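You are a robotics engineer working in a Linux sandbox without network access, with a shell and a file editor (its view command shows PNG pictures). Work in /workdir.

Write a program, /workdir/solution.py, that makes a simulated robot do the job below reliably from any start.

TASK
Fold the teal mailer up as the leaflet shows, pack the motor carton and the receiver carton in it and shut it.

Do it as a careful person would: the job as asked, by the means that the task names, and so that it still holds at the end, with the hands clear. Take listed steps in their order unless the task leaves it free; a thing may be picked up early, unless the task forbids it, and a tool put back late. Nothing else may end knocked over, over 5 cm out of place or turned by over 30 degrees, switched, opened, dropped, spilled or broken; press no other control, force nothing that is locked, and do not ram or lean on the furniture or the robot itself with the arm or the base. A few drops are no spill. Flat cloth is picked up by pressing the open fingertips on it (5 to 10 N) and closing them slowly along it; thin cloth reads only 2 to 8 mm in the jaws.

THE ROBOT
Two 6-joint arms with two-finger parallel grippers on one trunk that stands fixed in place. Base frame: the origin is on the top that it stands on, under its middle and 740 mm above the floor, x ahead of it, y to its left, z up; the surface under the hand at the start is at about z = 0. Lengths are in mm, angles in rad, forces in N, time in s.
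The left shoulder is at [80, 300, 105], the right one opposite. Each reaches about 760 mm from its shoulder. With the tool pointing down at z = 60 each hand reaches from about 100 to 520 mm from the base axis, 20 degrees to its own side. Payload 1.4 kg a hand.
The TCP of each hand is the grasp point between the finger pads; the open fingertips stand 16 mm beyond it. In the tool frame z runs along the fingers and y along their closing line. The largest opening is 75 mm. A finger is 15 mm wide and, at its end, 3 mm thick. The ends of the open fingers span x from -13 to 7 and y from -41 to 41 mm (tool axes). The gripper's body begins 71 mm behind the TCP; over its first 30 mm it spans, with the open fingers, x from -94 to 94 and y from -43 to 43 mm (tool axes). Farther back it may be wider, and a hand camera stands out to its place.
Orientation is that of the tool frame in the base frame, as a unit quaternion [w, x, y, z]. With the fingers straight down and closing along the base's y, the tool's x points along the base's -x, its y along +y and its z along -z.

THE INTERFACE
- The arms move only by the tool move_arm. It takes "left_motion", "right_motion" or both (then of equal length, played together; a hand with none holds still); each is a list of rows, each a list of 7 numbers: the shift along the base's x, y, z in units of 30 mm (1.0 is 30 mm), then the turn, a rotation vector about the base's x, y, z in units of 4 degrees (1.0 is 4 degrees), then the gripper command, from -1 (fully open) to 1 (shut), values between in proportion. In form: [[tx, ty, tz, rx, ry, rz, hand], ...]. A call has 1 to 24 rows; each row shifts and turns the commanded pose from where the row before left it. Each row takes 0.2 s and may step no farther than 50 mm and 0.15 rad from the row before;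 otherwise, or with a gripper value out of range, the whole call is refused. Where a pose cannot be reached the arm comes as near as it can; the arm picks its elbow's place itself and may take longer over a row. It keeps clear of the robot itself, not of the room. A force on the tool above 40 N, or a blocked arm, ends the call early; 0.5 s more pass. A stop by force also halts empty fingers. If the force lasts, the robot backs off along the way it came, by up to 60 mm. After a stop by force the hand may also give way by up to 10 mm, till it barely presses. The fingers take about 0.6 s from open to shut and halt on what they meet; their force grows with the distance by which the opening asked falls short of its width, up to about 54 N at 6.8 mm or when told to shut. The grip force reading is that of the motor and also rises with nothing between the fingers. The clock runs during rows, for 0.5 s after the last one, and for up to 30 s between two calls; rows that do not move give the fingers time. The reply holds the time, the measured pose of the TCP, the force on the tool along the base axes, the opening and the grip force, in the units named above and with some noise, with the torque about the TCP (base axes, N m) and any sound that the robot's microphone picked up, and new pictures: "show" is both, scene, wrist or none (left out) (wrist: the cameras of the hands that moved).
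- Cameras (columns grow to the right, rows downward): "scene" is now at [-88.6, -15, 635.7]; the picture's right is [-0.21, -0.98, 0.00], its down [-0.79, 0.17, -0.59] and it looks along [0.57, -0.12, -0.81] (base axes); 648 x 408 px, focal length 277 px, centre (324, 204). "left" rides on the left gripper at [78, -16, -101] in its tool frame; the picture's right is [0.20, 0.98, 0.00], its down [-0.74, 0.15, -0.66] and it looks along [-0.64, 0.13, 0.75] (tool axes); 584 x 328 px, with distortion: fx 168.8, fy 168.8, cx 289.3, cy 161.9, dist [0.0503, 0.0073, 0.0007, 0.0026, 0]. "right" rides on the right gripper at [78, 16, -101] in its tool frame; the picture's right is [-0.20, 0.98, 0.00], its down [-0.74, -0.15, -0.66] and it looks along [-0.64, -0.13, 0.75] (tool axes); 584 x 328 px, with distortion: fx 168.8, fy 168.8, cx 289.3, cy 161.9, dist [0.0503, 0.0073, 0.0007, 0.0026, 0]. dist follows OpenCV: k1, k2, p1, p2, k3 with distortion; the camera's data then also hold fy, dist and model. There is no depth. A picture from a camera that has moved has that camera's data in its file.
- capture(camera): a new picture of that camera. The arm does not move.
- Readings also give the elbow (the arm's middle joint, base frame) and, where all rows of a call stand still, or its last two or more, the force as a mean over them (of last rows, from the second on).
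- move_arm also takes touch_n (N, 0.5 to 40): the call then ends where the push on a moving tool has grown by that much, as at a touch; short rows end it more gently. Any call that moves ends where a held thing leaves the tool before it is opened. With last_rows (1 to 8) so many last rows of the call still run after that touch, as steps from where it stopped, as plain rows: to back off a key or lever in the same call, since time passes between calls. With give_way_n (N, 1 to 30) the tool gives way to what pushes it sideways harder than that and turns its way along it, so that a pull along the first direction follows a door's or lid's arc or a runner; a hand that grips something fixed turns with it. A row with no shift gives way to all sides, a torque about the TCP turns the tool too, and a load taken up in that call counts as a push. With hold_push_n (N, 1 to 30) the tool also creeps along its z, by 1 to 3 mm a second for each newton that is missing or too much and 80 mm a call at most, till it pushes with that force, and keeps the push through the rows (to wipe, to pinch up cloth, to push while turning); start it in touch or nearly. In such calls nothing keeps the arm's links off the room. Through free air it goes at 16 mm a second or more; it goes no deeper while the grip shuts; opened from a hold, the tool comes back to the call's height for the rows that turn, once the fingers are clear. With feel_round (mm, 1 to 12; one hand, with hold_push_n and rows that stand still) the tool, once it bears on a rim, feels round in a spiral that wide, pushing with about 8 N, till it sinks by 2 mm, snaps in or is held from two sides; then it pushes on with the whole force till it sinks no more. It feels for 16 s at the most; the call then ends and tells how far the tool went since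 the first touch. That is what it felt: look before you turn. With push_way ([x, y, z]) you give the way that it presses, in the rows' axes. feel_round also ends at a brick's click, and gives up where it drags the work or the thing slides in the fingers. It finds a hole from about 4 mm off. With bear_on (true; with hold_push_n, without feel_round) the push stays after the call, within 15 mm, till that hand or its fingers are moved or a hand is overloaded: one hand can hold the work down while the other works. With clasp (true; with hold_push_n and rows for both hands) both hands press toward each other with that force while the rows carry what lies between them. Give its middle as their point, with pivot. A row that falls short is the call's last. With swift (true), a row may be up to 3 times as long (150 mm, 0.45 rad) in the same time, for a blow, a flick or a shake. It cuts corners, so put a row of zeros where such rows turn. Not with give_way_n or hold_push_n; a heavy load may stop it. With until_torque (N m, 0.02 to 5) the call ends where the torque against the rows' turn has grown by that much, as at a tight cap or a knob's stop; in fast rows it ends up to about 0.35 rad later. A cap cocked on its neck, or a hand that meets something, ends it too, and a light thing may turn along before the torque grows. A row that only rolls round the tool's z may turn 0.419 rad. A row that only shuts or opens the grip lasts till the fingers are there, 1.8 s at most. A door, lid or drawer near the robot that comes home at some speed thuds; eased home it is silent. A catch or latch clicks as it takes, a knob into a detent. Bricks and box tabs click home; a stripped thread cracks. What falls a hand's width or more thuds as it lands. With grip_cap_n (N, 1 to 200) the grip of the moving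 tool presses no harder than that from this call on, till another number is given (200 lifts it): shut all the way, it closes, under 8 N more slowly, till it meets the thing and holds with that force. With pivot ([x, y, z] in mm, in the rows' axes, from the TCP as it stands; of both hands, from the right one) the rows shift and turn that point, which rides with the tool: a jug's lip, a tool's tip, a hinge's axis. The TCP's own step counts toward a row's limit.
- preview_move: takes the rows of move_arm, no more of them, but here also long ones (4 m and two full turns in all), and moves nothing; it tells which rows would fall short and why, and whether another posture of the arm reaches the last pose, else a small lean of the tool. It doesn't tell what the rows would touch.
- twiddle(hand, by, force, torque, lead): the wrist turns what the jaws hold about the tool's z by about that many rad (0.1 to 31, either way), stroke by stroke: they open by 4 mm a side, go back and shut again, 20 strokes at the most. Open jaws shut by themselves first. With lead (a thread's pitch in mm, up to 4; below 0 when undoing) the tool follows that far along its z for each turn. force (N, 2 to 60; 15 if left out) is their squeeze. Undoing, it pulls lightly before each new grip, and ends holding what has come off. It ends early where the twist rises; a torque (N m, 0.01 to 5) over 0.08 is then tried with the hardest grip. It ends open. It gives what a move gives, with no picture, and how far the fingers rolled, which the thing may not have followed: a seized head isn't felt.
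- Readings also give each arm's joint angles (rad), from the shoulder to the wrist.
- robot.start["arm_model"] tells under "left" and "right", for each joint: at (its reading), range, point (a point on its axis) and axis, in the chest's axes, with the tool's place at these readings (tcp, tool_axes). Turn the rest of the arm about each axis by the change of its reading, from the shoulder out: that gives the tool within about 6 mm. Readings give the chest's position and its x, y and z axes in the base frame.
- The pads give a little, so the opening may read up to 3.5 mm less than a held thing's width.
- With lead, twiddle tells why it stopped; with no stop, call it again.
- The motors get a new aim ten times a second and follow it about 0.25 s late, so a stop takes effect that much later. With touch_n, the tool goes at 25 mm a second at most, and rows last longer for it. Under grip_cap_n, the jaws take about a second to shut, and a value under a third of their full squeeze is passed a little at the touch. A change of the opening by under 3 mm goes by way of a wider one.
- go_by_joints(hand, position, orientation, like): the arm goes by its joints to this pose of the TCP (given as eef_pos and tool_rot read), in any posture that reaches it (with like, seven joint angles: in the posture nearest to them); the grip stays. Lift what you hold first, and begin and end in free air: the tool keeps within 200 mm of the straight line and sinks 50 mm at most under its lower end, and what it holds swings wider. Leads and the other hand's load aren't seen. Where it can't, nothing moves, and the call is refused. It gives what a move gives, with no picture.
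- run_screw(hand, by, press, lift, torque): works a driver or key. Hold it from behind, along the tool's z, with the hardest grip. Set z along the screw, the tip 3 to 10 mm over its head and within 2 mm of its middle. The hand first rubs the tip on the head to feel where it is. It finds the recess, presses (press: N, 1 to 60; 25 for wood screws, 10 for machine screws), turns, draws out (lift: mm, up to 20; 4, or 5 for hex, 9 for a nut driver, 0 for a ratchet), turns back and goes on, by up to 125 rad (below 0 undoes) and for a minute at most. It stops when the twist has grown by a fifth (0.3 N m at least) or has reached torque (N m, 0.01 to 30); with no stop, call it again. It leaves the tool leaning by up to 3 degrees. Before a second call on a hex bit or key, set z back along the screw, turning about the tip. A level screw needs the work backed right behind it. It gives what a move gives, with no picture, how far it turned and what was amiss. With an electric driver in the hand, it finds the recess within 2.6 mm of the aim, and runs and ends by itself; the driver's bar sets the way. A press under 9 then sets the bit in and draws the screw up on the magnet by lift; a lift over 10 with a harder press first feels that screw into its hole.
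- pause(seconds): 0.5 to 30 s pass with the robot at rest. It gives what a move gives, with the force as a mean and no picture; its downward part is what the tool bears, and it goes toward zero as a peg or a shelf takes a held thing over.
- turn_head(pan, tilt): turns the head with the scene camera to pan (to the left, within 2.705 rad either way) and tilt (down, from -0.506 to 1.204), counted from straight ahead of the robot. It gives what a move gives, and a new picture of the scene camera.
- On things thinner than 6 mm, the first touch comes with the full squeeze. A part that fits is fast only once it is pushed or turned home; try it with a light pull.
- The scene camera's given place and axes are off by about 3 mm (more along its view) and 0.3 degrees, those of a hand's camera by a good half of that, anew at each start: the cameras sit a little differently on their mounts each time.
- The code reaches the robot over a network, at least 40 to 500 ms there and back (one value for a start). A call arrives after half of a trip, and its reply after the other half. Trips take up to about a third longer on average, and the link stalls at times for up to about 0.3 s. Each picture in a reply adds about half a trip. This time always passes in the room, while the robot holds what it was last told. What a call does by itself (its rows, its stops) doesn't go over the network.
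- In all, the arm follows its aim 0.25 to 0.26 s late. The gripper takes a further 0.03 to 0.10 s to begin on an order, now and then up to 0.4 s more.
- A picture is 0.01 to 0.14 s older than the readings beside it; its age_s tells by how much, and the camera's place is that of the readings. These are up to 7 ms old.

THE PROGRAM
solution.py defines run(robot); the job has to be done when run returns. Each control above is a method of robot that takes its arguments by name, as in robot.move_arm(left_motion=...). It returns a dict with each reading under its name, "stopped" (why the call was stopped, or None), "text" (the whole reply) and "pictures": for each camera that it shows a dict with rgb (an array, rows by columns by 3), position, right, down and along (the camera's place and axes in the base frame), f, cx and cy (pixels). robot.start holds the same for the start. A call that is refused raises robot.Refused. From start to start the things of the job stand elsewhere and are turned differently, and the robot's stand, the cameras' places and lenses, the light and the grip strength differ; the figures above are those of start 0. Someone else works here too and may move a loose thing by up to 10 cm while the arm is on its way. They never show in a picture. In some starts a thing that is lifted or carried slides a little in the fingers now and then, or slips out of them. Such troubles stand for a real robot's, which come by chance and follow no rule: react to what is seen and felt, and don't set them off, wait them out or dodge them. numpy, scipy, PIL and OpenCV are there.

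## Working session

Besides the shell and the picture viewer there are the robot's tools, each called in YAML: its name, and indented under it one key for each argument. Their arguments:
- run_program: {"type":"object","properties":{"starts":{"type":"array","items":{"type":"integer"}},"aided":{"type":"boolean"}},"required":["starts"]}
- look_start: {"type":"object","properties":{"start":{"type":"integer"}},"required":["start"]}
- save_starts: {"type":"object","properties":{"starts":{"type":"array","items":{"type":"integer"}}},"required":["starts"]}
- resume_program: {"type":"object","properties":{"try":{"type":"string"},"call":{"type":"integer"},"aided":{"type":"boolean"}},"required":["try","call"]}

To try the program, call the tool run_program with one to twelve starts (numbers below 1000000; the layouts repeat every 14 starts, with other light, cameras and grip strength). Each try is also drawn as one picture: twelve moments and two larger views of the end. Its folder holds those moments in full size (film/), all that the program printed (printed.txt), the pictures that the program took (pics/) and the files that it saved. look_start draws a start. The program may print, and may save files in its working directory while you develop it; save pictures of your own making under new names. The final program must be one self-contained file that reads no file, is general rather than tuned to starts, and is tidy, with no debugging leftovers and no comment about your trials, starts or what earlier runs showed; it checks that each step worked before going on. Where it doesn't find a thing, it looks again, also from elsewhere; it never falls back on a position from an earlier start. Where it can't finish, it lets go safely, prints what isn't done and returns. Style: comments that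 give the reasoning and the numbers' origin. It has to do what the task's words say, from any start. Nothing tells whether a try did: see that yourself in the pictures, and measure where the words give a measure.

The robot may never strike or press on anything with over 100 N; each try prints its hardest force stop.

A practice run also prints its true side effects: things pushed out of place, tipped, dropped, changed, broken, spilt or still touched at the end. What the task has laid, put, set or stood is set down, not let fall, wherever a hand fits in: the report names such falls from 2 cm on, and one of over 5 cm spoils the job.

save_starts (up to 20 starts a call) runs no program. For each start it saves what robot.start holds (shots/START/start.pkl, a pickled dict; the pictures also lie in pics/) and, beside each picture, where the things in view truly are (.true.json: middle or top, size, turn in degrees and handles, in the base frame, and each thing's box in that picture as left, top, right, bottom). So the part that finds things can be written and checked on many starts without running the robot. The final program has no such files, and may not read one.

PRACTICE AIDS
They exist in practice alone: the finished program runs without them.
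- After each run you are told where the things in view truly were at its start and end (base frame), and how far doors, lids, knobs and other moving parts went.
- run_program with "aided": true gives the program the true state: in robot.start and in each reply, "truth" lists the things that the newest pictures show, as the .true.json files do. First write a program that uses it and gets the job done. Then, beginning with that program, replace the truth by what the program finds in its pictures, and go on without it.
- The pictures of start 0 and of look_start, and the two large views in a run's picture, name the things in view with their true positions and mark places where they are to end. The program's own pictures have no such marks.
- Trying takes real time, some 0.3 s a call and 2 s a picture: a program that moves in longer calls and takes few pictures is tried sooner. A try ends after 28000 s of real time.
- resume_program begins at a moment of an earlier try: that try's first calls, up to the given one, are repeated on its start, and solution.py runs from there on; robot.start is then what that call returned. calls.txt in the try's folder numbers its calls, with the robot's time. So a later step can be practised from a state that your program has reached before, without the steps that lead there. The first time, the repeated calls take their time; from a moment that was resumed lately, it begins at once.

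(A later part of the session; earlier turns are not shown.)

run_program:
  starts: [0,1,3,4,5,7,9,10]
  aided: true

```text
start 0: the program ran to its end; ended at 775 s after 421 calls; force stops 0; side effects: none; picture: runs/070_start0/film.png
truly, at the start (base frame, mm): teal mailer middle [169.0, -106.0, 2.0], turned 96.0 degrees; motor carton middle [164.0, -414.0, 10.0], turned 34.0 degrees; teal mailer inside top [165.0, -106.0, 3.0], turned 96.0 degrees; receiver carton middle [247.0, 138.0, 9.0], turned -79.0 degrees; new propeller middle [242.0, -585.0, 17.0], turned 90.0 degrees; propeller block middle [242.0, -585.0, 9.0], turned 90.0 degrees; scrap tray middle [102.0, -570.0, 11.0], turned 90.0 degrees; wire guard middle [137.0, -800.0, 93.0], turned 90.0 degrees; cracked propeller middle [137.0, -800.0, 67.0], turned 90.0 degrees; teal mailer right inner wall middle [150.0, 74.0, 2.0], turned to -0.0 degrees (shut 90.0, open 0.0); teal mailer right front ear middle [236.0, 3.0, 2.0], turned to -0.0 degrees (shut 90.0, open 0.0); teal mailer left inner wall middle [187.0, -286.0, 2.0], turned to -0.0 degrees (shut 90.0, open 0.0); teal mailer right wall top middle [153.0, 41.0, 2.0], turned to -0.0 degrees (shut 90.0, open 0.0); testbed leaflet middle [-137.0, -800.0, 133.0], turned 90.0 degrees; teal mailer left wall top middle [184.0, -253.0, 2.0], turned to -0.0 degrees (shut 90.0, open 0.0); teal mailer right outer wall middle [157.0, 7.0, 2.0], turned to -0.0 degrees (shut 90.0, open 0.0)
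truly, at the end (base frame, mm): teal mailer left wall top middle [258.0, 62.0, 63.0], turned to 84.3 degrees (shut 90.0, open 0.0); teal mailer right wall top middle [226.0, -96.0, 63.0], turned to 84.0 degrees (shut 90.0, open 0.0); teal mailer left outer wall middle [259.0, 65.0, 32.0], turned to 89.6 degrees (shut 90.0, open 0.0); teal mailer left inner wall middle [257.0, 58.0, 34.0], turned to 95.0 degrees (shut 90.0, open 0.0); teal mailer right outer wall middle [225.0, -99.0, 32.0], turned to 89.6 degrees (shut 90.0, open 0.0); teal mailer right inner wall middle [227.0, -92.0, 34.0], turned to 95.3 degrees (shut 90.0, open 0.0); teal mailer front wall middle [193.0, -7.0, 32.0], turned to 89.2 degrees (shut 90.0, open 0.0); teal mailer tuck flap middle [197.0, -8.0, 31.0], turned to 87.1 degrees (shut 90.0, open 0.0); teal mailer lid middle [243.0, -17.0, 60.0], turned to 92.4 degrees (shut 90.0, open 0.0); new propeller middle [242.0, -585.0, 17.0], turned 90.0 degrees; propeller block middle [242.0, -585.0, 9.0], turned 90.0 degrees; scrap tray middle [102.0, -570.0, 11.0], turned 90.0 degrees; mailer leaflet middle [-181.0, -208.0, 133.0], turned 94.0 degrees
truly, parts that move: teal mailer right inner wall turns from 90 (shut) to 0 (open) degrees: -0 at the start, -0 to 109.1 on the way, 95.3 at the end; teal mailer right front ear turns from 90 (shut) to 0 (open) degrees: -0 at the start, -21.2 to 164.1 on the way, 89.4 at the end; teal mailer left inner wall turns from 90 (shut) to 0 (open) degrees: -0 at the start, -0 to 109 on the way, 95 at the end; teal mailer right wall top turns from 90 (shut) to 0 (open) degrees: -0 at the start, -0 to 98.4 on the way, 84 at the end; teal mailer left wall top turns from 90 (shut) to 0 (open) degrees: -0 at the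 start, -0 to 98.1 on the way, 84.3 at the end; teal mailer right outer wall turns from 90 (shut) to 0 (open) degrees: -0 at the start, -1.2 to 90.4 on the way, 89.6 at the end; teal mailer left outer wall turns from 90 (shut) to 0 (open) degrees: -0 at the start, -0.1 to 90.4 on the way, 89.6 at the end; teal mailer left front ear turns from 90 (shut) to 0 (open) degrees: -0 at the start, -21.2 to 161.7 on the way, 89.4 at the end
packing the receiver carton: the receiver carton is not in the grip
DONE

start 1: the program ran to its end; ended at 718 s after 389 calls; force stops 0; side effects: none; picture: runs/070_start1/film.png
truly, at the start (base frame, mm): teal mailer middle [231.0, -61.0, 2.0], turned 87.0 degrees; motor carton middle [257.0, -393.0, 10.0], turned 126.0 degrees; teal mailer inside top [227.0, -60.0, 3.0], turned 87.0 degrees; receiver carton middle [197.0, 214.0, 9.0], turned -83.0 degrees; new propeller middle [242.0, -585.0, 17.0], turned 90.0 degrees; propeller block middle [242.0, -585.0, 9.0], turned 90.0 degrees; scrap tray middle [102.0, -570.0, 11.0], turned 90.0 degrees; teal mailer right inner wall middle [239.0, 120.0, 2.0], turned to -0.0 degrees (shut 90.0, open 0.0); teal mailer right wall top middle [238.0, 87.0, 2.0], turned to -0.0 degrees (shut 90.0, open 0.0); teal mailer right front ear middle [313.0, 37.0, 2.0], turned to -0.0 degrees (shut 90.0, open 0.0); teal mailer left inner wall middle [223.0, -241.0, 2.0], turned to -0.0 degrees (shut 90.0, open 0.0); wire guard middle [137.0, -800.0, 93.0], turned 90.0 degrees; cracked propeller middle [137.0, -800.0, 67.0], turned 90.0 degrees; teal mailer right outer wall middle [236.0, 53.0, 2.0], turned to -0.0 degrees (shut 90.0, open 0.0); teal mailer left wall top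 middle [224.0, -208.0, 2.0], turned to -0.0 degrees (shut 90.0, open 0.0); teal mailer left outer wall middle [226.0, -175.0, 2.0], turned to -0.0 degrees (shut 90.0, open 0.0)
truly, at the end (base frame, mm): teal mailer right wall top middle [234.0, -100.0, 63.0], turned to 81.4 degrees (shut 90.0, open 0.0); teal mailer left wall top middle [263.0, 58.0, 63.0], turned to 84.4 degrees (shut 90.0, open 0.0); teal mailer right outer wall middle [233.0, -103.0, 32.0], turned to 89.6 degrees (shut 90.0, open 0.0); teal mailer right inner wall middle [235.0, -96.0, 34.0], turned to 97.9 degrees (shut 90.0, open 0.0); teal mailer left outer wall middle [264.0, 61.0, 32.0], turned to 89.6 degrees (shut 90.0, open 0.0); teal mailer left inner wall middle [262.0, 54.0, 34.0], turned to 94.9 degrees (shut 90.0, open 0.0); teal mailer lid middle [249.0, -21.0, 60.0], turned to 92.0 degrees (shut 90.0, open 0.0); teal mailer front wall middle [200.0, -12.0, 32.0], turned to 89.2 degrees (shut 90.0, open 0.0); teal mailer tuck flap middle [203.0, -13.0, 31.0], turned to 87.5 degrees (shut 90.0, open 0.0); new propeller middle [242.0, -585.0, 17.0], turned 90.0 degrees; propeller block middle [242.0, -585.0, 9.0], turned 90.0 degrees; scrap tray middle [102.0, -570.0, 11.0], turned 90.0 degrees; mailer leaflet middle [-189.0, 23.0, 133.0], turned 95.0 degrees
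truly, parts that move: teal mailer right inner wall turns from 90 (shut) to 0 (open) degrees: -0 at the start, -0 to 109 on the way, 97.9 at the end; teal mailer right wall top turns from 90 (shut) to 0 (open) degrees: -0 at the start, -0 to 98.8 on the way, 81.4 at the end; teal mailer right front ear turns from 90 (shut) to 0 (open) degrees: -0 at the start, -23.5 to 163.2 on the way, 89.4 at the end; teal mailer left inner wall turns from 90 (shut) to 0 (open) degrees: -0 at the start, -0 to 109.4 on the way, 94.9 at the end; teal mailer right outer wall turns from 90 (shut) to 0 (open) degrees: -0 at the start, -0 to 90.4 on the way, 89.6 at the end; teal mailer left wall top turns from 90 (shut) to 0 (open) degrees: -0 at the start, -0 to 98.8 on the way, 84.4 at the end; teal mailer left outer wall turns from 90 (shut) to 0 (open) degrees: -0 at the start, -0.1 to 90.4 on the way, 89.6 at the end; teal mailer left back ear turns from 90 (shut) to 0 (open) degrees: 0 at the start, -37.4 to 171.9 on the way, 89.4 at the end
packing the receiver carton: the receiver carton has moved
DONE

start 3: the program ran to its end; ended at 806 s after 401 calls; force stops 0; side effects: none; picture: runs/070_start3/film.png
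truly, at the start (base frame, mm): teal mailer middle [175.0, -112.0, 2.0], turned 53.0 degrees; motor carton middle [293.0, -361.0, 10.0], turned -180.0 degrees; teal mailer inside top [172.0, -110.0, 3.0], turned 53.0 degrees; receiver carton middle [257.0, 241.0, 9.0], turned -106.0 degrees; teal mailer front wall middle [238.0, -159.0, 2.0], turned to 0.0 degrees (shut 90.0, open 0.0); teal mailer left front ear middle [177.0, -240.0, 2.0], turned to -0.0 degrees (shut 90.0, open 0.0); teal mailer right front ear middle [298.0, -77.0, 2.0], turned to -0.0 degrees (shut 90.0, open 0.0); teal mailer right inner wall middle [282.0, 33.0, 2.0], turned to -0.0 degrees (shut 90.0, open 0.0); teal mailer left outer wall middle [107.0, -204.0, 2.0], turned to -0.0 degrees (shut 90.0, open 0.0); teal mailer right outer wall middle [243.0, -20.0, 2.0], turned to -0.0 degrees (shut 90.0, open 0.0); teal mailer right wall top middle [263.0, 7.0, 2.0], turned to -0.0 degrees (shut 90.0, open 0.0); teal mailer left wall top middle [87.0, -231.0, 2.0], turned to -0.0 degrees (shut 90.0, open 0.0); new propeller middle [242.0, -585.0, 17.0], turned 90.0 degrees; propeller block middle [242.0, -585.0, 9.0], turned 90.0 degrees; teal mailer left inner wall middle [67.0, -257.0, 2.0], turned to -0.0 degrees (shut 90.0, open 0.0); teal mailer right back ear middle [172.0, 16.0, 2.0], turned to 0.0 degrees (shut 90.0, open 0.0)
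truly, at the end (base frame, mm): teal mailer middle [241.0, -11.0, 2.0], turned -100.0 degrees; motor carton middle [236.0, -58.0, 13.0], turned 177.0 degrees; receiver carton middle [255.0, 12.0, 12.0], turned 167.0 degrees; teal mailer left wall top middle [255.0, 68.0, 63.0], turned to 82.6 degrees (shut 90.0, open 0.0); teal mailer left lid wing middle [253.0, 61.0, 80.0], turned to 87.9 degrees (shut 90.0, open 0.0); teal mailer left front ear middle [224.0, 74.0, 33.0], turned to 89.4 degrees (shut 90.0, open 0.0); teal mailer left outer wall middle [256.0, 71.0, 32.0], turned to 89.6 degrees (shut 90.0, open 0.0); teal mailer right wall top middle [227.0, -90.0, 63.0], turned to 81.6 degrees (shut 90.0, open 0.0); teal mailer right lid wing middle [227.0, -81.0, 80.0], turned to 91.1 degrees (shut 90.0, open 0.0); teal mailer left inner wall middle [255.0, 64.0, 34.0], turned to 96.6 degrees (shut 90.0, open 0.0); teal mailer right outer wall middle [226.0, -93.0, 32.0], turned to 89.6 degrees (shut 90.0, open 0.0); teal mailer right inner wall middle [228.0, -86.0, 34.0], turned to 97.6 degrees (shut 90.0, open 0.0); teal mailer right front ear middle [195.0, -84.0, 33.0], turned to 89.4 degrees (shut 90.0, open 0.0); teal mailer tuck flap middle [197.0, -3.0, 117.0], turned to 69.4 degrees (shut 90.0, open 0.0); teal mailer lid middle [255.0, -13.0, 96.0], turned to 44.3 degrees (shut 90.0, open 0.0); teal mailer front wall middle [189.0, -1.0, 31.0], turned to 81.7 degrees (shut 90.0, open 0.0)
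truly, parts that move: teal mailer front wall turns from 90 (shut) to 0 (open) degrees: 0 at the start, 0 to 145.2 on the way, 81.7 at the end; teal mailer left front ear turns from 90 (shut) to 0 (open) degrees: -0 at the start, -22.7 to 160.1 on the way, 89.4 at the end; teal mailer right front ear turns from 90 (shut) to 0 (open) degrees: -0 at the start, -22.7 to 164.1 on the way, 89.4 at the end; teal mailer right inner wall turns from 90 (shut) to 0 (open) degrees: -0 at the start, -0 to 108.7 on the way, 97.6 at the end; teal mailer left outer wall turns from 90 (shut) to 0 (open) degrees: -0 at the start, -0.1 to 90.4 on the way, 89.6 at the end; teal mailer right outer wall turns from 90 (shut) to 0 (open) degrees: -0 at the start, -0 to 90.4 on the way, 89.6 at the end; teal mailer right wall top turns from 90 (shut) to 0 (open) degrees: -0 at the start, -0 to 99.4 on the way, 81.6 at the end; teal mailer left wall top turns from 90 (shut) to 0 (open) degrees: -0 at the start, -0 to 98.8 on the way, 82.6 at the end
shutting the lid: a pose was out of reach
shutting the lid: a pose was out of reach
~~~~~~~~^^^^^^^^^^^^^^^^^^^^^^^^^^^^^^^^^^^^^^^^^^^^^^^^^^^^^^^^^^^^^^^^^^^^^^^^^
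  File "solution.py", line 1656, in new
    fn(s,*a,**k); return old(s,*a,**k)
                         ~~~^^^^^^^^^^
  File "solution.py", line 873, in until
    raise GiveUp(what)
<run_path>.GiveUp: shutting the lid

start 4: the program ran to its end; ended at 676 s after 384 calls; force stops 0; side effects: none; picture: runs/070_start4/film.png
truly, at the start (base frame, mm): teal mailer middle [282.0, -81.0, 2.0], turned 55.0 degrees; motor carton middle [251.0, -448.0, 10.0], turned -119.0 degrees; teal mailer inside top [279.0, -79.0, 3.0], turned 55.0 degrees; receiver carton middle [308.0, 159.0, 9.0], turned 37.0 degrees; scrap tray middle [152.0, -620.0, 11.0], turned 90.0 degrees; new propeller middle [292.0, -635.0, 17.0], turned 90.0 degrees; teal mailer right inner wall middle [385.0, 67.0, 2.0], turned to -0.0 degrees (shut 90.0, open 0.0); teal mailer right wall top middle [366.0, 40.0, 2.0], turned to -0.0 degrees (shut 90.0, open 0.0); teal mailer right back ear middle [276.0, 46.0, 2.0], turned to 0.0 degrees (shut 90.0, open 0.0); teal mailer right lid wing middle [207.0, 86.0, 2.0], turned to 0.0 degrees (shut 90.0, open 0.0); teal mailer right outer wall middle [347.0, 12.0, 2.0], turned to -0.0 degrees (shut 90.0, open 0.0); teal mailer left inner wall middle [179.0, -230.0, 2.0], turned to -0.0 degrees (shut 90.0, open 0.0); wire guard middle [187.0, -850.0, 93.0], turned 90.0 degrees; cracked propeller middle [187.0, -850.0, 67.0], turned 90.0 degrees; teal mailer left wall top middle [197.0, -203.0, 2.0], turned to -0.0 degrees (shut 90.0, open 0.0); teal mailer left front ear middle [288.0, -209.0, 2.0], turned to -0.0 degrees (shut 90.0, open 0.0)
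truly, at the end (base frame, mm): teal mailer middle [225.0, 24.0, 2.0], turned -136.0 degrees; motor carton middle [201.0, -2.0, 13.0], turned 136.0 degrees; teal mailer inside top [228.0, 21.0, 3.0], turned -136.0 degrees; receiver carton middle [246.0, 47.0, 12.0], turned -42.0 degrees; teal mailer left front ear middle [263.0, 99.0, 31.0], turned to 89.4 degrees (shut 90.0, open 0.0); teal mailer left wall top middle [283.0, 80.0, 63.0], turned to 87.5 degrees (shut 90.0, open 0.0); teal mailer left outer wall middle [285.0, 82.0, 32.0], turned to 89.5 degrees (shut 90.0, open 0.0); teal mailer left inner wall middle [280.0, 77.0, 33.0], turned to 91.8 degrees (shut 90.0, open 0.0); teal mailer left lid wing middle [294.0, 58.0, 109.0], turned to 86.5 degrees (shut 90.0, open 0.0); teal mailer right lid wing middle [189.0, -74.0, 110.0], turned to 1.4 degrees (shut 90.0, open 0.0); teal mailer front wall middle [191.0, 59.0, 32.0], turned to 90.0 degrees (shut 90.0, open 0.0); teal mailer tuck flap middle [239.0, 9.0, 170.0], turned to 57.6 degrees (shut 90.0, open 0.0); teal mailer lid middle [257.0, -9.0, 110.0], turned to 1.3 degrees (shut 90.0, open 0.0); teal mailer right wall top middle [168.0, -32.0, 63.0], turned to 82.2 degrees (shut 90.0, open 0.0); teal mailer right outer wall middle [166.0, -35.0, 32.0], turned to 89.6 degrees (shut 90.0, open 0.0); teal mailer right inner wall middle [171.0, -30.0, 34.0], turned to 97.1 degrees (shut 90.0, open 0.0)
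truly, parts that move: teal mailer right inner wall turns from 90 (shut) to 0 (open) degrees: -0 at the start, -0 to 100.5 on the way, 97.1 at the end; teal mailer right wall top turns from 90 (shut) to 0 (open) degrees: -0 at the start, -0 to 99.2 on the way, 82.2 at the end; teal mailer right back ear turns from 90 (shut) to 0 (open) degrees: 0 at the start, -39.5 to 167.8 on the way, 89.4 at the end; teal mailer right lid wing turns from 90 (shut) to 0 (open) degrees: 0 at the start, 0 to 1.5 on the way, 1.4 at the end; teal mailer right outer wall turns from 90 (shut) to 0 (open) degrees: -0 at the start, -0 to 90.4 on the way, 89.6 at the end; teal mailer left inner wall turns from 90 (shut) to 0 (open) degrees: -0 at the start, -0 to 109.7 on the way, 91.8 at the end; teal mailer left wall top turns from 90 (shut) to 0 (open) degrees: -0 at the start, -0 to 99.2 on the way, 87.5 at the end; teal mailer left front ear turns from 90 (shut) to 0 (open) degrees: -0 at the start, -21.8 to 165 on the way, 89.4 at the end
folding the right wing: the mailer has not come along
folding the right wing: a pose was out of reach
withdrawing the right hand: a pose was out of reach
withdrawing the right hand: a pose was out of reach
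^^^^^^^^^^^^^^^^^^^^^^^^^^^^^^^^^^^^^^^^^^^^^^^^^^^^^^^^^^^^^^^^^^^^^^^^^^^
  File "solution.py", line 1656, in new
    fn(s,*a,**k); return old(s,*a,**k)
                         ~~~^^^^^^^^^^
  File "solution.py", line 873, in until
    raise GiveUp(what)
<run_path>.GiveUp: folding the right wing

start 5: the program ran to its end; ended at 666 s after 374 calls; force stops 0; side effects: none; picture: runs/070_start5/film.png
truly, at the start (base frame, mm): teal mailer middle [183.0, -43.0, 2.0], turned 79.0 degrees; motor carton middle [268.0, -310.0, 10.0], turned -176.0 degrees; teal mailer inside top [179.0, -42.0, 3.0], turned 79.0 degrees; receiver carton middle [253.0, 306.0, 9.0], turned 109.0 degrees; teal mailer left front ear middle [241.0, -157.0, 2.0], turned to -0.0 degrees (shut 90.0, open 0.0); teal mailer right inner wall middle [217.0, 135.0, 2.0], turned to -0.0 degrees (shut 90.0, open 0.0); teal mailer left inner wall middle [149.0, -221.0, 2.0], turned to -0.0 degrees (shut 90.0, open 0.0); teal mailer right wall top middle [211.0, 102.0, 2.0], turned to -0.0 degrees (shut 90.0, open 0.0); teal mailer left wall top middle [155.0, -188.0, 2.0], turned to -0.0 degrees (shut 90.0, open 0.0); teal mailer front wall middle [261.0, -58.0, 2.0], turned to 0.0 degrees (shut 90.0, open 0.0); teal mailer left outer wall middle [162.0, -155.0, 2.0], turned to -0.0 degrees (shut 90.0, open 0.0); teal mailer right front ear middle [279.0, 42.0, 2.0], turned to -0.0 degrees (shut 90.0, open 0.0); teal mailer right outer wall middle [205.0, 69.0, 2.0], turned to -0.0 degrees (shut 90.0, open 0.0); new propeller middle [242.0, -585.0, 17.0], turned 90.0 degrees; propeller block middle [242.0, -585.0, 9.0], turned 90.0 degrees; teal mailer right back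 ear middle [126.0, 71.0, 2.0], turned to 0.0 degrees (shut 90.0, open 0.0)
truly, at the end (base frame, mm): teal mailer right wall top middle [234.0, -95.0, 63.0], turned to 81.6 degrees (shut 90.0, open 0.0); teal mailer left wall top middle [262.0, 63.0, 63.0], turned to 88.1 degrees (shut 90.0, open 0.0); teal mailer right outer wall middle [233.0, -98.0, 32.0], turned to 89.6 degrees (shut 90.0, open 0.0); teal mailer left outer wall middle [263.0, 67.0, 32.0], turned to 89.5 degrees (shut 90.0, open 0.0); teal mailer right inner wall middle [235.0, -91.0, 34.0], turned to 97.6 degrees (shut 90.0, open 0.0); teal mailer left inner wall middle [262.0, 60.0, 33.0], turned to 91.3 degrees (shut 90.0, open 0.0); teal mailer front wall middle [199.0, -7.0, 32.0], turned to 88.8 degrees (shut 90.0, open 0.0); teal mailer tuck flap middle [203.0, -7.0, 31.0], turned to 87.7 degrees (shut 90.0, open 0.0); teal mailer lid middle [249.0, -16.0, 60.0], turned to 91.9 degrees (shut 90.0, open 0.0); new propeller middle [242.0, -585.0, 17.0], turned 90.0 degrees; propeller block middle [242.0, -585.0, 9.0], turned 90.0 degrees; scrap tray middle [102.0, -570.0, 11.0], turned 90.0 degrees; mailer leaflet middle [-183.0, -57.0, 133.0], turned 96.0 degrees
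truly, parts that move: teal mailer left front ear turns from 90 (shut) to 0 (open) degrees: -0 at the start, -20.9 to 162.8 on the way, 89.4 at the end; teal mailer right inner wall turns from 90 (shut) to 0 (open) degrees: -0 at the start, -0 to 101.3 on the way, 97.6 at the end; teal mailer left inner wall turns from 90 (shut) to 0 (open) degrees: -0 at the start, -0 to 99.6 on the way, 91.3 at the end; teal mailer right wall top turns from 90 (shut) to 0 (open) degrees: -0 at the start, -0 to 98.4 on the way, 81.6 at the end; teal mailer left wall top turns from 90 (shut) to 0 (open) degrees: -0 at the start, -0 to 98.5 on the way, 88.1 at the end; teal mailer front wall turns from 90 (shut) to 0 (open) degrees: 0 at the start, 0 to 144.6 on the way, 88.8 at the end; teal mailer left outer wall turns from 90 (shut) to 0 (open) degrees: -0 at the start, -0.1 to 90.4 on the way, 89.5 at the end; teal mailer right front ear turns from 90 (shut) to 0 (open) degrees: -0 at the start, -20.9 to 161.9 on the way, 89.4 at the end
DONE

start 7: the program ran to its end; ended at 735 s after 381 calls; force stops 0; side effects: none; picture: runs/070_start7/film.png
truly, at the start (base frame, mm): teal mailer middle [168.0, -59.0, 2.0], turned 61.0 degrees; motor carton middle [264.0, -241.0, 10.0], turned -136.0 degrees; teal mailer inside top [164.0, -58.0, 3.0], turned 61.0 degrees; receiver carton middle [101.0, 179.0, 9.0], turned 1.0 degrees; teal mailer right inner wall middle [255.0, 99.0, 2.0], turned to -0.0 degrees (shut 90.0, open 0.0); teal mailer left front ear middle [187.0, -186.0, 2.0], turned to -0.0 degrees (shut 90.0, open 0.0); teal mailer front wall middle [237.0, -98.0, 2.0], turned to 0.0 degrees (shut 90.0, open 0.0); teal mailer right wall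 top middle [239.0, 70.0, 2.0], turned to -0.0 degrees (shut 90.0, open 0.0); teal mailer right outer wall middle [223.0, 40.0, 2.0], turned to -0.0 degrees (shut 90.0, open 0.0); teal mailer right front ear middle [285.0, -8.0, 2.0], turned to -0.0 degrees (shut 90.0, open 0.0); teal mailer left outer wall middle [113.0, -159.0, 2.0], turned to -0.0 degrees (shut 90.0, open 0.0); teal mailer left wall top middle [96.0, -189.0, 2.0], turned to -0.0 degrees (shut 90.0, open 0.0); new propeller middle [242.0, -585.0, 17.0], turned 90.0 degrees; teal mailer left inner wall middle [80.0, -218.0, 2.0], turned to -0.0 degrees (shut 90.0, open 0.0); propeller block middle [242.0, -585.0, 9.0], turned 90.0 degrees; teal mailer right back ear middle [148.0, 67.0, 2.0], turned to 0.0 degrees (shut 90.0, open 0.0)
truly, at the end (base frame, mm): teal mailer middle [238.0, -10.0, 2.0], turned -100.0 degrees; motor carton middle [233.0, -58.0, 13.0], turned 162.0 degrees; teal mailer inside top [242.0, -11.0, 3.0], turned -100.0 degrees; receiver carton middle [253.0, 12.0, 12.0], turned -17.0 degrees; teal mailer right lid wing middle [272.0, -112.0, 110.0], turned to 0.1 degrees (shut 90.0, open 0.0); teal mailer left wall top middle [252.0, 69.0, 63.0], turned to 86.3 degrees (shut 90.0, open 0.0); teal mailer left front ear middle [225.0, 74.0, 31.0], turned to 89.4 degrees (shut 90.0, open 0.0); teal mailer left lid wing middle [281.0, 57.0, 110.0], turned to 86.2 degrees (shut 90.0, open 0.0); teal mailer left outer wall middle [253.0, 72.0, 32.0], turned to 89.5 degrees (shut 90.0, open 0.0); teal mailer left inner wall middle [252.0, 65.0, 33.0], turned to 93.0 degrees (shut 90.0, open 0.0); teal mailer right wall top middle [224.0, -89.0, 63.0], turned to 82.4 degrees (shut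 90.0, open 0.0); teal mailer left back ear middle [280.0, 64.0, 31.0], turned to 89.4 degrees (shut 90.0, open 0.0); teal mailer right outer wall middle [223.0, -92.0, 32.0], turned to 89.6 degrees (shut 90.0, open 0.0); teal mailer right back ear middle [252.0, -94.0, 31.0], turned to 89.4 degrees (shut 90.0, open 0.0); teal mailer right inner wall middle [224.0, -85.0, 34.0], turned to 96.9 degrees (shut 90.0, open 0.0); teal mailer front wall middle [190.0, -1.0, 32.0], turned to 89.4 degrees (shut 90.0, open 0.0)
truly, parts that move: teal mailer right inner wall turns from 90 (shut) to 0 (open) degrees: -0 at the start, -0 to 99.7 on the way, 96.9 at the end; teal mailer left front ear turns from 90 (shut) to 0 (open) degrees: -0 at the start, -20.1 to 164.3 on the way, 89.4 at the end; teal mailer front wall turns from 90 (shut) to 0 (open) degrees: 0 at the start, 0 to 144.2 on the way, 89.4 at the end; teal mailer right wall top turns from 90 (shut) to 0 (open) degrees: -0 at the start, -0 to 99.5 on the way, 82.4 at the end; teal mailer right outer wall turns from 90 (shut) to 0 (open) degrees: -0 at the start, -0 to 90.4 on the way, 89.6 at the end; teal mailer right front ear turns from 90 (shut) to 0 (open) degrees: -0 at the start, -20.1 to 164.6 on the way, 89.4 at the end; teal mailer left outer wall turns from 90 (shut) to 0 (open) degrees: -0 at the start, -0.1 to 90.4 on the way, 89.5 at the end; teal mailer left wall top turns from 90 (shut) to 0 (open) degrees: -0 at the start, -0 to 99.5 on the way, 86.3 at the end
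folding the right wing: the mailer has not come along
folding the right wing: the mailer has not come along
folding the right wing: the mailer has not come along
^^^^^^^^^^^^^^^^^^^^^^^^^^^^^^^^^^^^^^^^^^^^^^^^^^^^^^^^^^^^^^^^^^^^^^^^^^^
  File "solution.py", line 1656, in new
    fn(s,*a,**k); return old(s,*a,**k)
                         ~~~^^^^^^^^^^
  File "solution.py", line 873, in until
    raise GiveUp(what)
<run_path>.GiveUp: folding the right wing

start 9: the program ran to its end; ended at 710 s after 392 calls; force stops 0; side effects: none; picture: runs/070_start9/film.png
truly, at the start (base frame, mm): teal mailer middle [197.0, -100.0, 2.0], turned 127.0 degrees; motor carton middle [221.0, -440.0, 10.0], turned -150.0 degrees; teal mailer inside top [194.0, -103.0, 3.0], turned 127.0 degrees; receiver carton middle [170.0, 207.0, 9.0], turned -2.0 degrees; new propeller middle [242.0, -635.0, 17.0], turned 90.0 degrees; propeller block middle [242.0, -635.0, 9.0], turned 90.0 degrees; scrap tray middle [102.0, -620.0, 11.0], turned 90.0 degrees; wire guard middle [137.0, -850.0, 93.0], turned 90.0 degrees; cracked propeller middle [137.0, -850.0, 67.0], turned 90.0 degrees; teal mailer right front ear middle [199.0, 27.0, 2.0], turned to -0.0 degrees (shut 90.0, open 0.0); teal mailer left lid wing middle [127.0, -270.0, 2.0], turned to 0.0 degrees (shut 90.0, open 0.0); teal mailer front wall middle [260.0, -53.0, 2.0], turned to 0.0 degrees (shut 90.0, open 0.0); testbed leaflet middle [-137.0, -850.0, 133.0], turned 90.0 degrees; teal mailer left inner wall middle [305.0, -245.0, 2.0], turned to -0.0 degrees (shut 90.0, open 0.0); teal mailer left back ear middle [195.0, -228.0, 2.0], turned to 0.0 degrees (shut 90.0, open 0.0); teal mailer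 right inner wall middle [89.0, 45.0, 2.0], turned to -0.0 degrees (shut 90.0, open 0.0)
truly, at the end (base frame, mm): teal mailer left wall top middle [260.0, 60.0, 63.0], turned to 82.5 degrees (shut 90.0, open 0.0); teal mailer right wall top middle [234.0, -98.0, 63.0], turned to 81.9 degrees (shut 90.0, open 0.0); teal mailer left outer wall middle [261.0, 63.0, 32.0], turned to 89.6 degrees (shut 90.0, open 0.0); teal mailer right outer wall middle [233.0, -102.0, 32.0], turned to 89.6 degrees (shut 90.0, open 0.0); teal mailer left inner wall middle [260.0, 56.0, 34.0], turned to 96.7 degrees (shut 90.0, open 0.0); teal mailer right inner wall middle [234.0, -95.0, 34.0], turned to 97.3 degrees (shut 90.0, open 0.0); teal mailer front wall middle [198.0, -11.0, 32.0], turned to 88.8 degrees (shut 90.0, open 0.0); teal mailer lid middle [248.0, -19.0, 60.0], turned to 92.0 degrees (shut 90.0, open 0.0); teal mailer tuck flap middle [201.0, -12.0, 31.0], turned to 87.5 degrees (shut 90.0, open 0.0); teal mailer back wall middle [295.0, -27.0, 32.0], turned to 90.8 degrees (shut 90.0, open 0.0); new propeller middle [242.0, -635.0, 17.0], turned 90.0 degrees; propeller block middle [242.0, -635.0, 9.0], turned 90.0 degrees; scrap tray middle [102.0, -620.0, 11.0], turned 90.0 degrees; mailer leaflet middle [-223.0, -173.0, 133.0], turned 93.0 degrees
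truly, parts that move: teal mailer right front ear turns from 90 (shut) to 0 (open) degrees: -0 at the start, -21.2 to 164.6 on the way, 89.4 at the end; teal mailer left lid wing turns from 90 (shut) to 0 (open) degrees: 0 at the start, 0 to 165.9 on the way, 89 at the end; teal mailer front wall turns from 90 (shut) to 0 (open) degrees: 0 at the start, 0 to 144.6 on the way, 88.8 at the end; teal mailer left inner wall turns from 90 (shut) to 0 (open) degrees: -0 at the start, -0 to 109.6 on the way, 96.7 at the end; teal mailer left back ear turns from 90 (shut) to 0 (open) degrees: 0 at the start, -45.8 to 171.9 on the way, 89.4 at the end; teal mailer right inner wall turns from 90 (shut) to 0 (open) degrees: -0 at the start, -0 to 109.2 on the way, 97.3 at the end; teal mailer left wall top turns from 90 (shut) to 0 (open) degrees: -0 at the start, -0 to 99.5 on the way, 82.5 at the end; teal mailer left outer wall turns from 90 (shut) to 0 (open) degrees: -0 at the start, -0.1 to 90.4 on the way, 89.6 at the end
DONE

start 10: the program ran to its end; ended at 678 s after 383 calls; force stops 0; side effects: none; picture: runs/070_start10/film.png
truly, at the start (base frame, mm): teal mailer middle [226.0, -113.0, 2.0], turned 106.0 degrees; motor carton middle [203.0, -392.0, 10.0], turned 64.0 degrees; teal mailer inside top [222.0, -114.0, 3.0], turned 106.0 degrees; receiver carton middle [222.0, 181.0, 9.0], turned -170.0 degrees; scrap tray middle [152.0, -570.0, 11.0], turned 90.0 degrees; new propeller middle [292.0, -585.0, 17.0], turned 90.0 degrees; propeller block middle [292.0, -585.0, 9.0], turned 90.0 degrees; wire guard middle [187.0, -800.0, 93.0], turned 90.0 degrees; cracked propeller middle [187.0, -800.0, 67.0], turned 90.0 degrees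; teal mailer right front ear middle [273.0, 6.0, 2.0], turned to -0.0 degrees (shut 90.0, open 0.0); testbed leaflet middle [-87.0, -800.0, 133.0], turned 90.0 degrees; teal mailer right inner wall middle [176.0, 61.0, 2.0], turned to -0.0 degrees (shut 90.0, open 0.0); teal mailer left inner wall middle [277.0, -286.0, 2.0], turned to -0.0 degrees (shut 90.0, open 0.0); teal mailer right wall top middle [185.0, 29.0, 2.0], turned to -0.0 degrees (shut 90.0, open 0.0); teal mailer right outer wall middle [194.0, -3.0, 2.0], turned to -0.0 degrees (shut 90.0, open 0.0); teal mailer left wall top middle [268.0, -255.0, 2.0], turned to -0.0 degrees (shut 90.0, open 0.0)
truly, at the end (base frame, mm): teal mailer left wall top middle [259.0, 62.0, 63.0], turned to 82.3 degrees (shut 90.0, open 0.0); teal mailer right wall top middle [231.0, -96.0, 63.0], turned to 81.8 degrees (shut 90.0, open 0.0); teal mailer left outer wall middle [260.0, 66.0, 32.0], turned to 89.6 degrees (shut 90.0, open 0.0); teal mailer left inner wall middle [259.0, 59.0, 34.0], turned to 97.0 degrees (shut 90.0, open 0.0); teal mailer right outer wall middle [231.0, -99.0, 32.0], turned to 89.6 degrees (shut 90.0, open 0.0); teal mailer right inner wall middle [232.0, -92.0, 34.0], turned to 97.5 degrees (shut 90.0, open 0.0); teal mailer lid middle [247.0, -17.0, 60.0], turned to 92.4 degrees (shut 90.0, open 0.0); teal mailer front wall middle [197.0, -8.0, 32.0], turned to 89.2 degrees (shut 90.0, open 0.0); teal mailer tuck flap middle [200.0, -8.0, 31.0], turned to 87.1 degrees (shut 90.0, open 0.0); scrap tray middle [152.0, -570.0, 11.0], turned 90.0 degrees; new propeller middle [292.0, -585.0, 17.0], turned 90.0 degrees; propeller block middle [292.0, -585.0, 9.0], turned 90.0 degrees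; mailer leaflet middle [-165.0, -98.0, 133.0], turned 88.0 degrees
truly, parts that move: teal mailer right front ear turns from 90 (shut) to 0 (open) degrees: -0 at the start, -20.3 to 163.7 on the way, 89.4 at the end; teal mailer right inner wall turns from 90 (shut) to 0 (open) degrees: -0 at the start, -0 to 108.6 on the way, 97.5 at the end; teal mailer left inner wall turns from 90 (shut) to 0 (open) degrees: -0 at the start, -0 to 100.3 on the way, 97 at the end; teal mailer right wall top turns from 90 (shut) to 0 (open) degrees: -0 at the start, -0 to 98 on the way, 81.8 at the end; teal mailer right outer wall turns from 90 (shut) to 0 (open) degrees: -0 at the start, -1 to 90.4 on the way, 89.6 at the end; teal mailer left wall top turns from 90 (shut) to 0 (open) degrees: -0 at the start, -0 to 98.8 on the way, 82.3 at the end; teal mailer left back ear turns from 90 (shut) to 0 (open) degrees: 0 at the start, -36.1 to 172 on the way, 89.4 at the end; teal mailer left outer wall turns from 90 (shut) to 0 (open) degrees: -0 at the start, -0.1 to 90.4 on the way, 89.6 at the end
DONE
```

```bash
cd /workdir; ls runs | tail -12; cat dev/lg.sh; cat dev/b.sh; wc -l src/*.py
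```

```text
067_start6
067_start8
068_start8
069_start1
070_start0
070_start1
070_start10
070_start3
070_start4
070_start5
070_start7
070_start9
#!/bin/bash
# lg.sh run start from-pattern [max]
sed -n "/$3/,\$p" /workdir/runs/$1_start$2/log.txt | grep -v '^  File\|^    [a-z~^]\|Traceback\|^ *[~^]\+$' | cut -c1-${W:-190} | head -${4:-60}
#!/bin/bash
cd /workdir/dev; cat ../src/[a-g]_*.py kit.py "$@" > /workdir/solution.py; python3 -m py_compile /workdir/solution.py; date
  358 src/a_core.py
  359 src/b_sight.py
  115 src/c_eyes.py
  148 src/d_job.py
  131 src/e_cartons.py
  493 src/f_fold.py
   14 src/g_run.py
 1618 total
```

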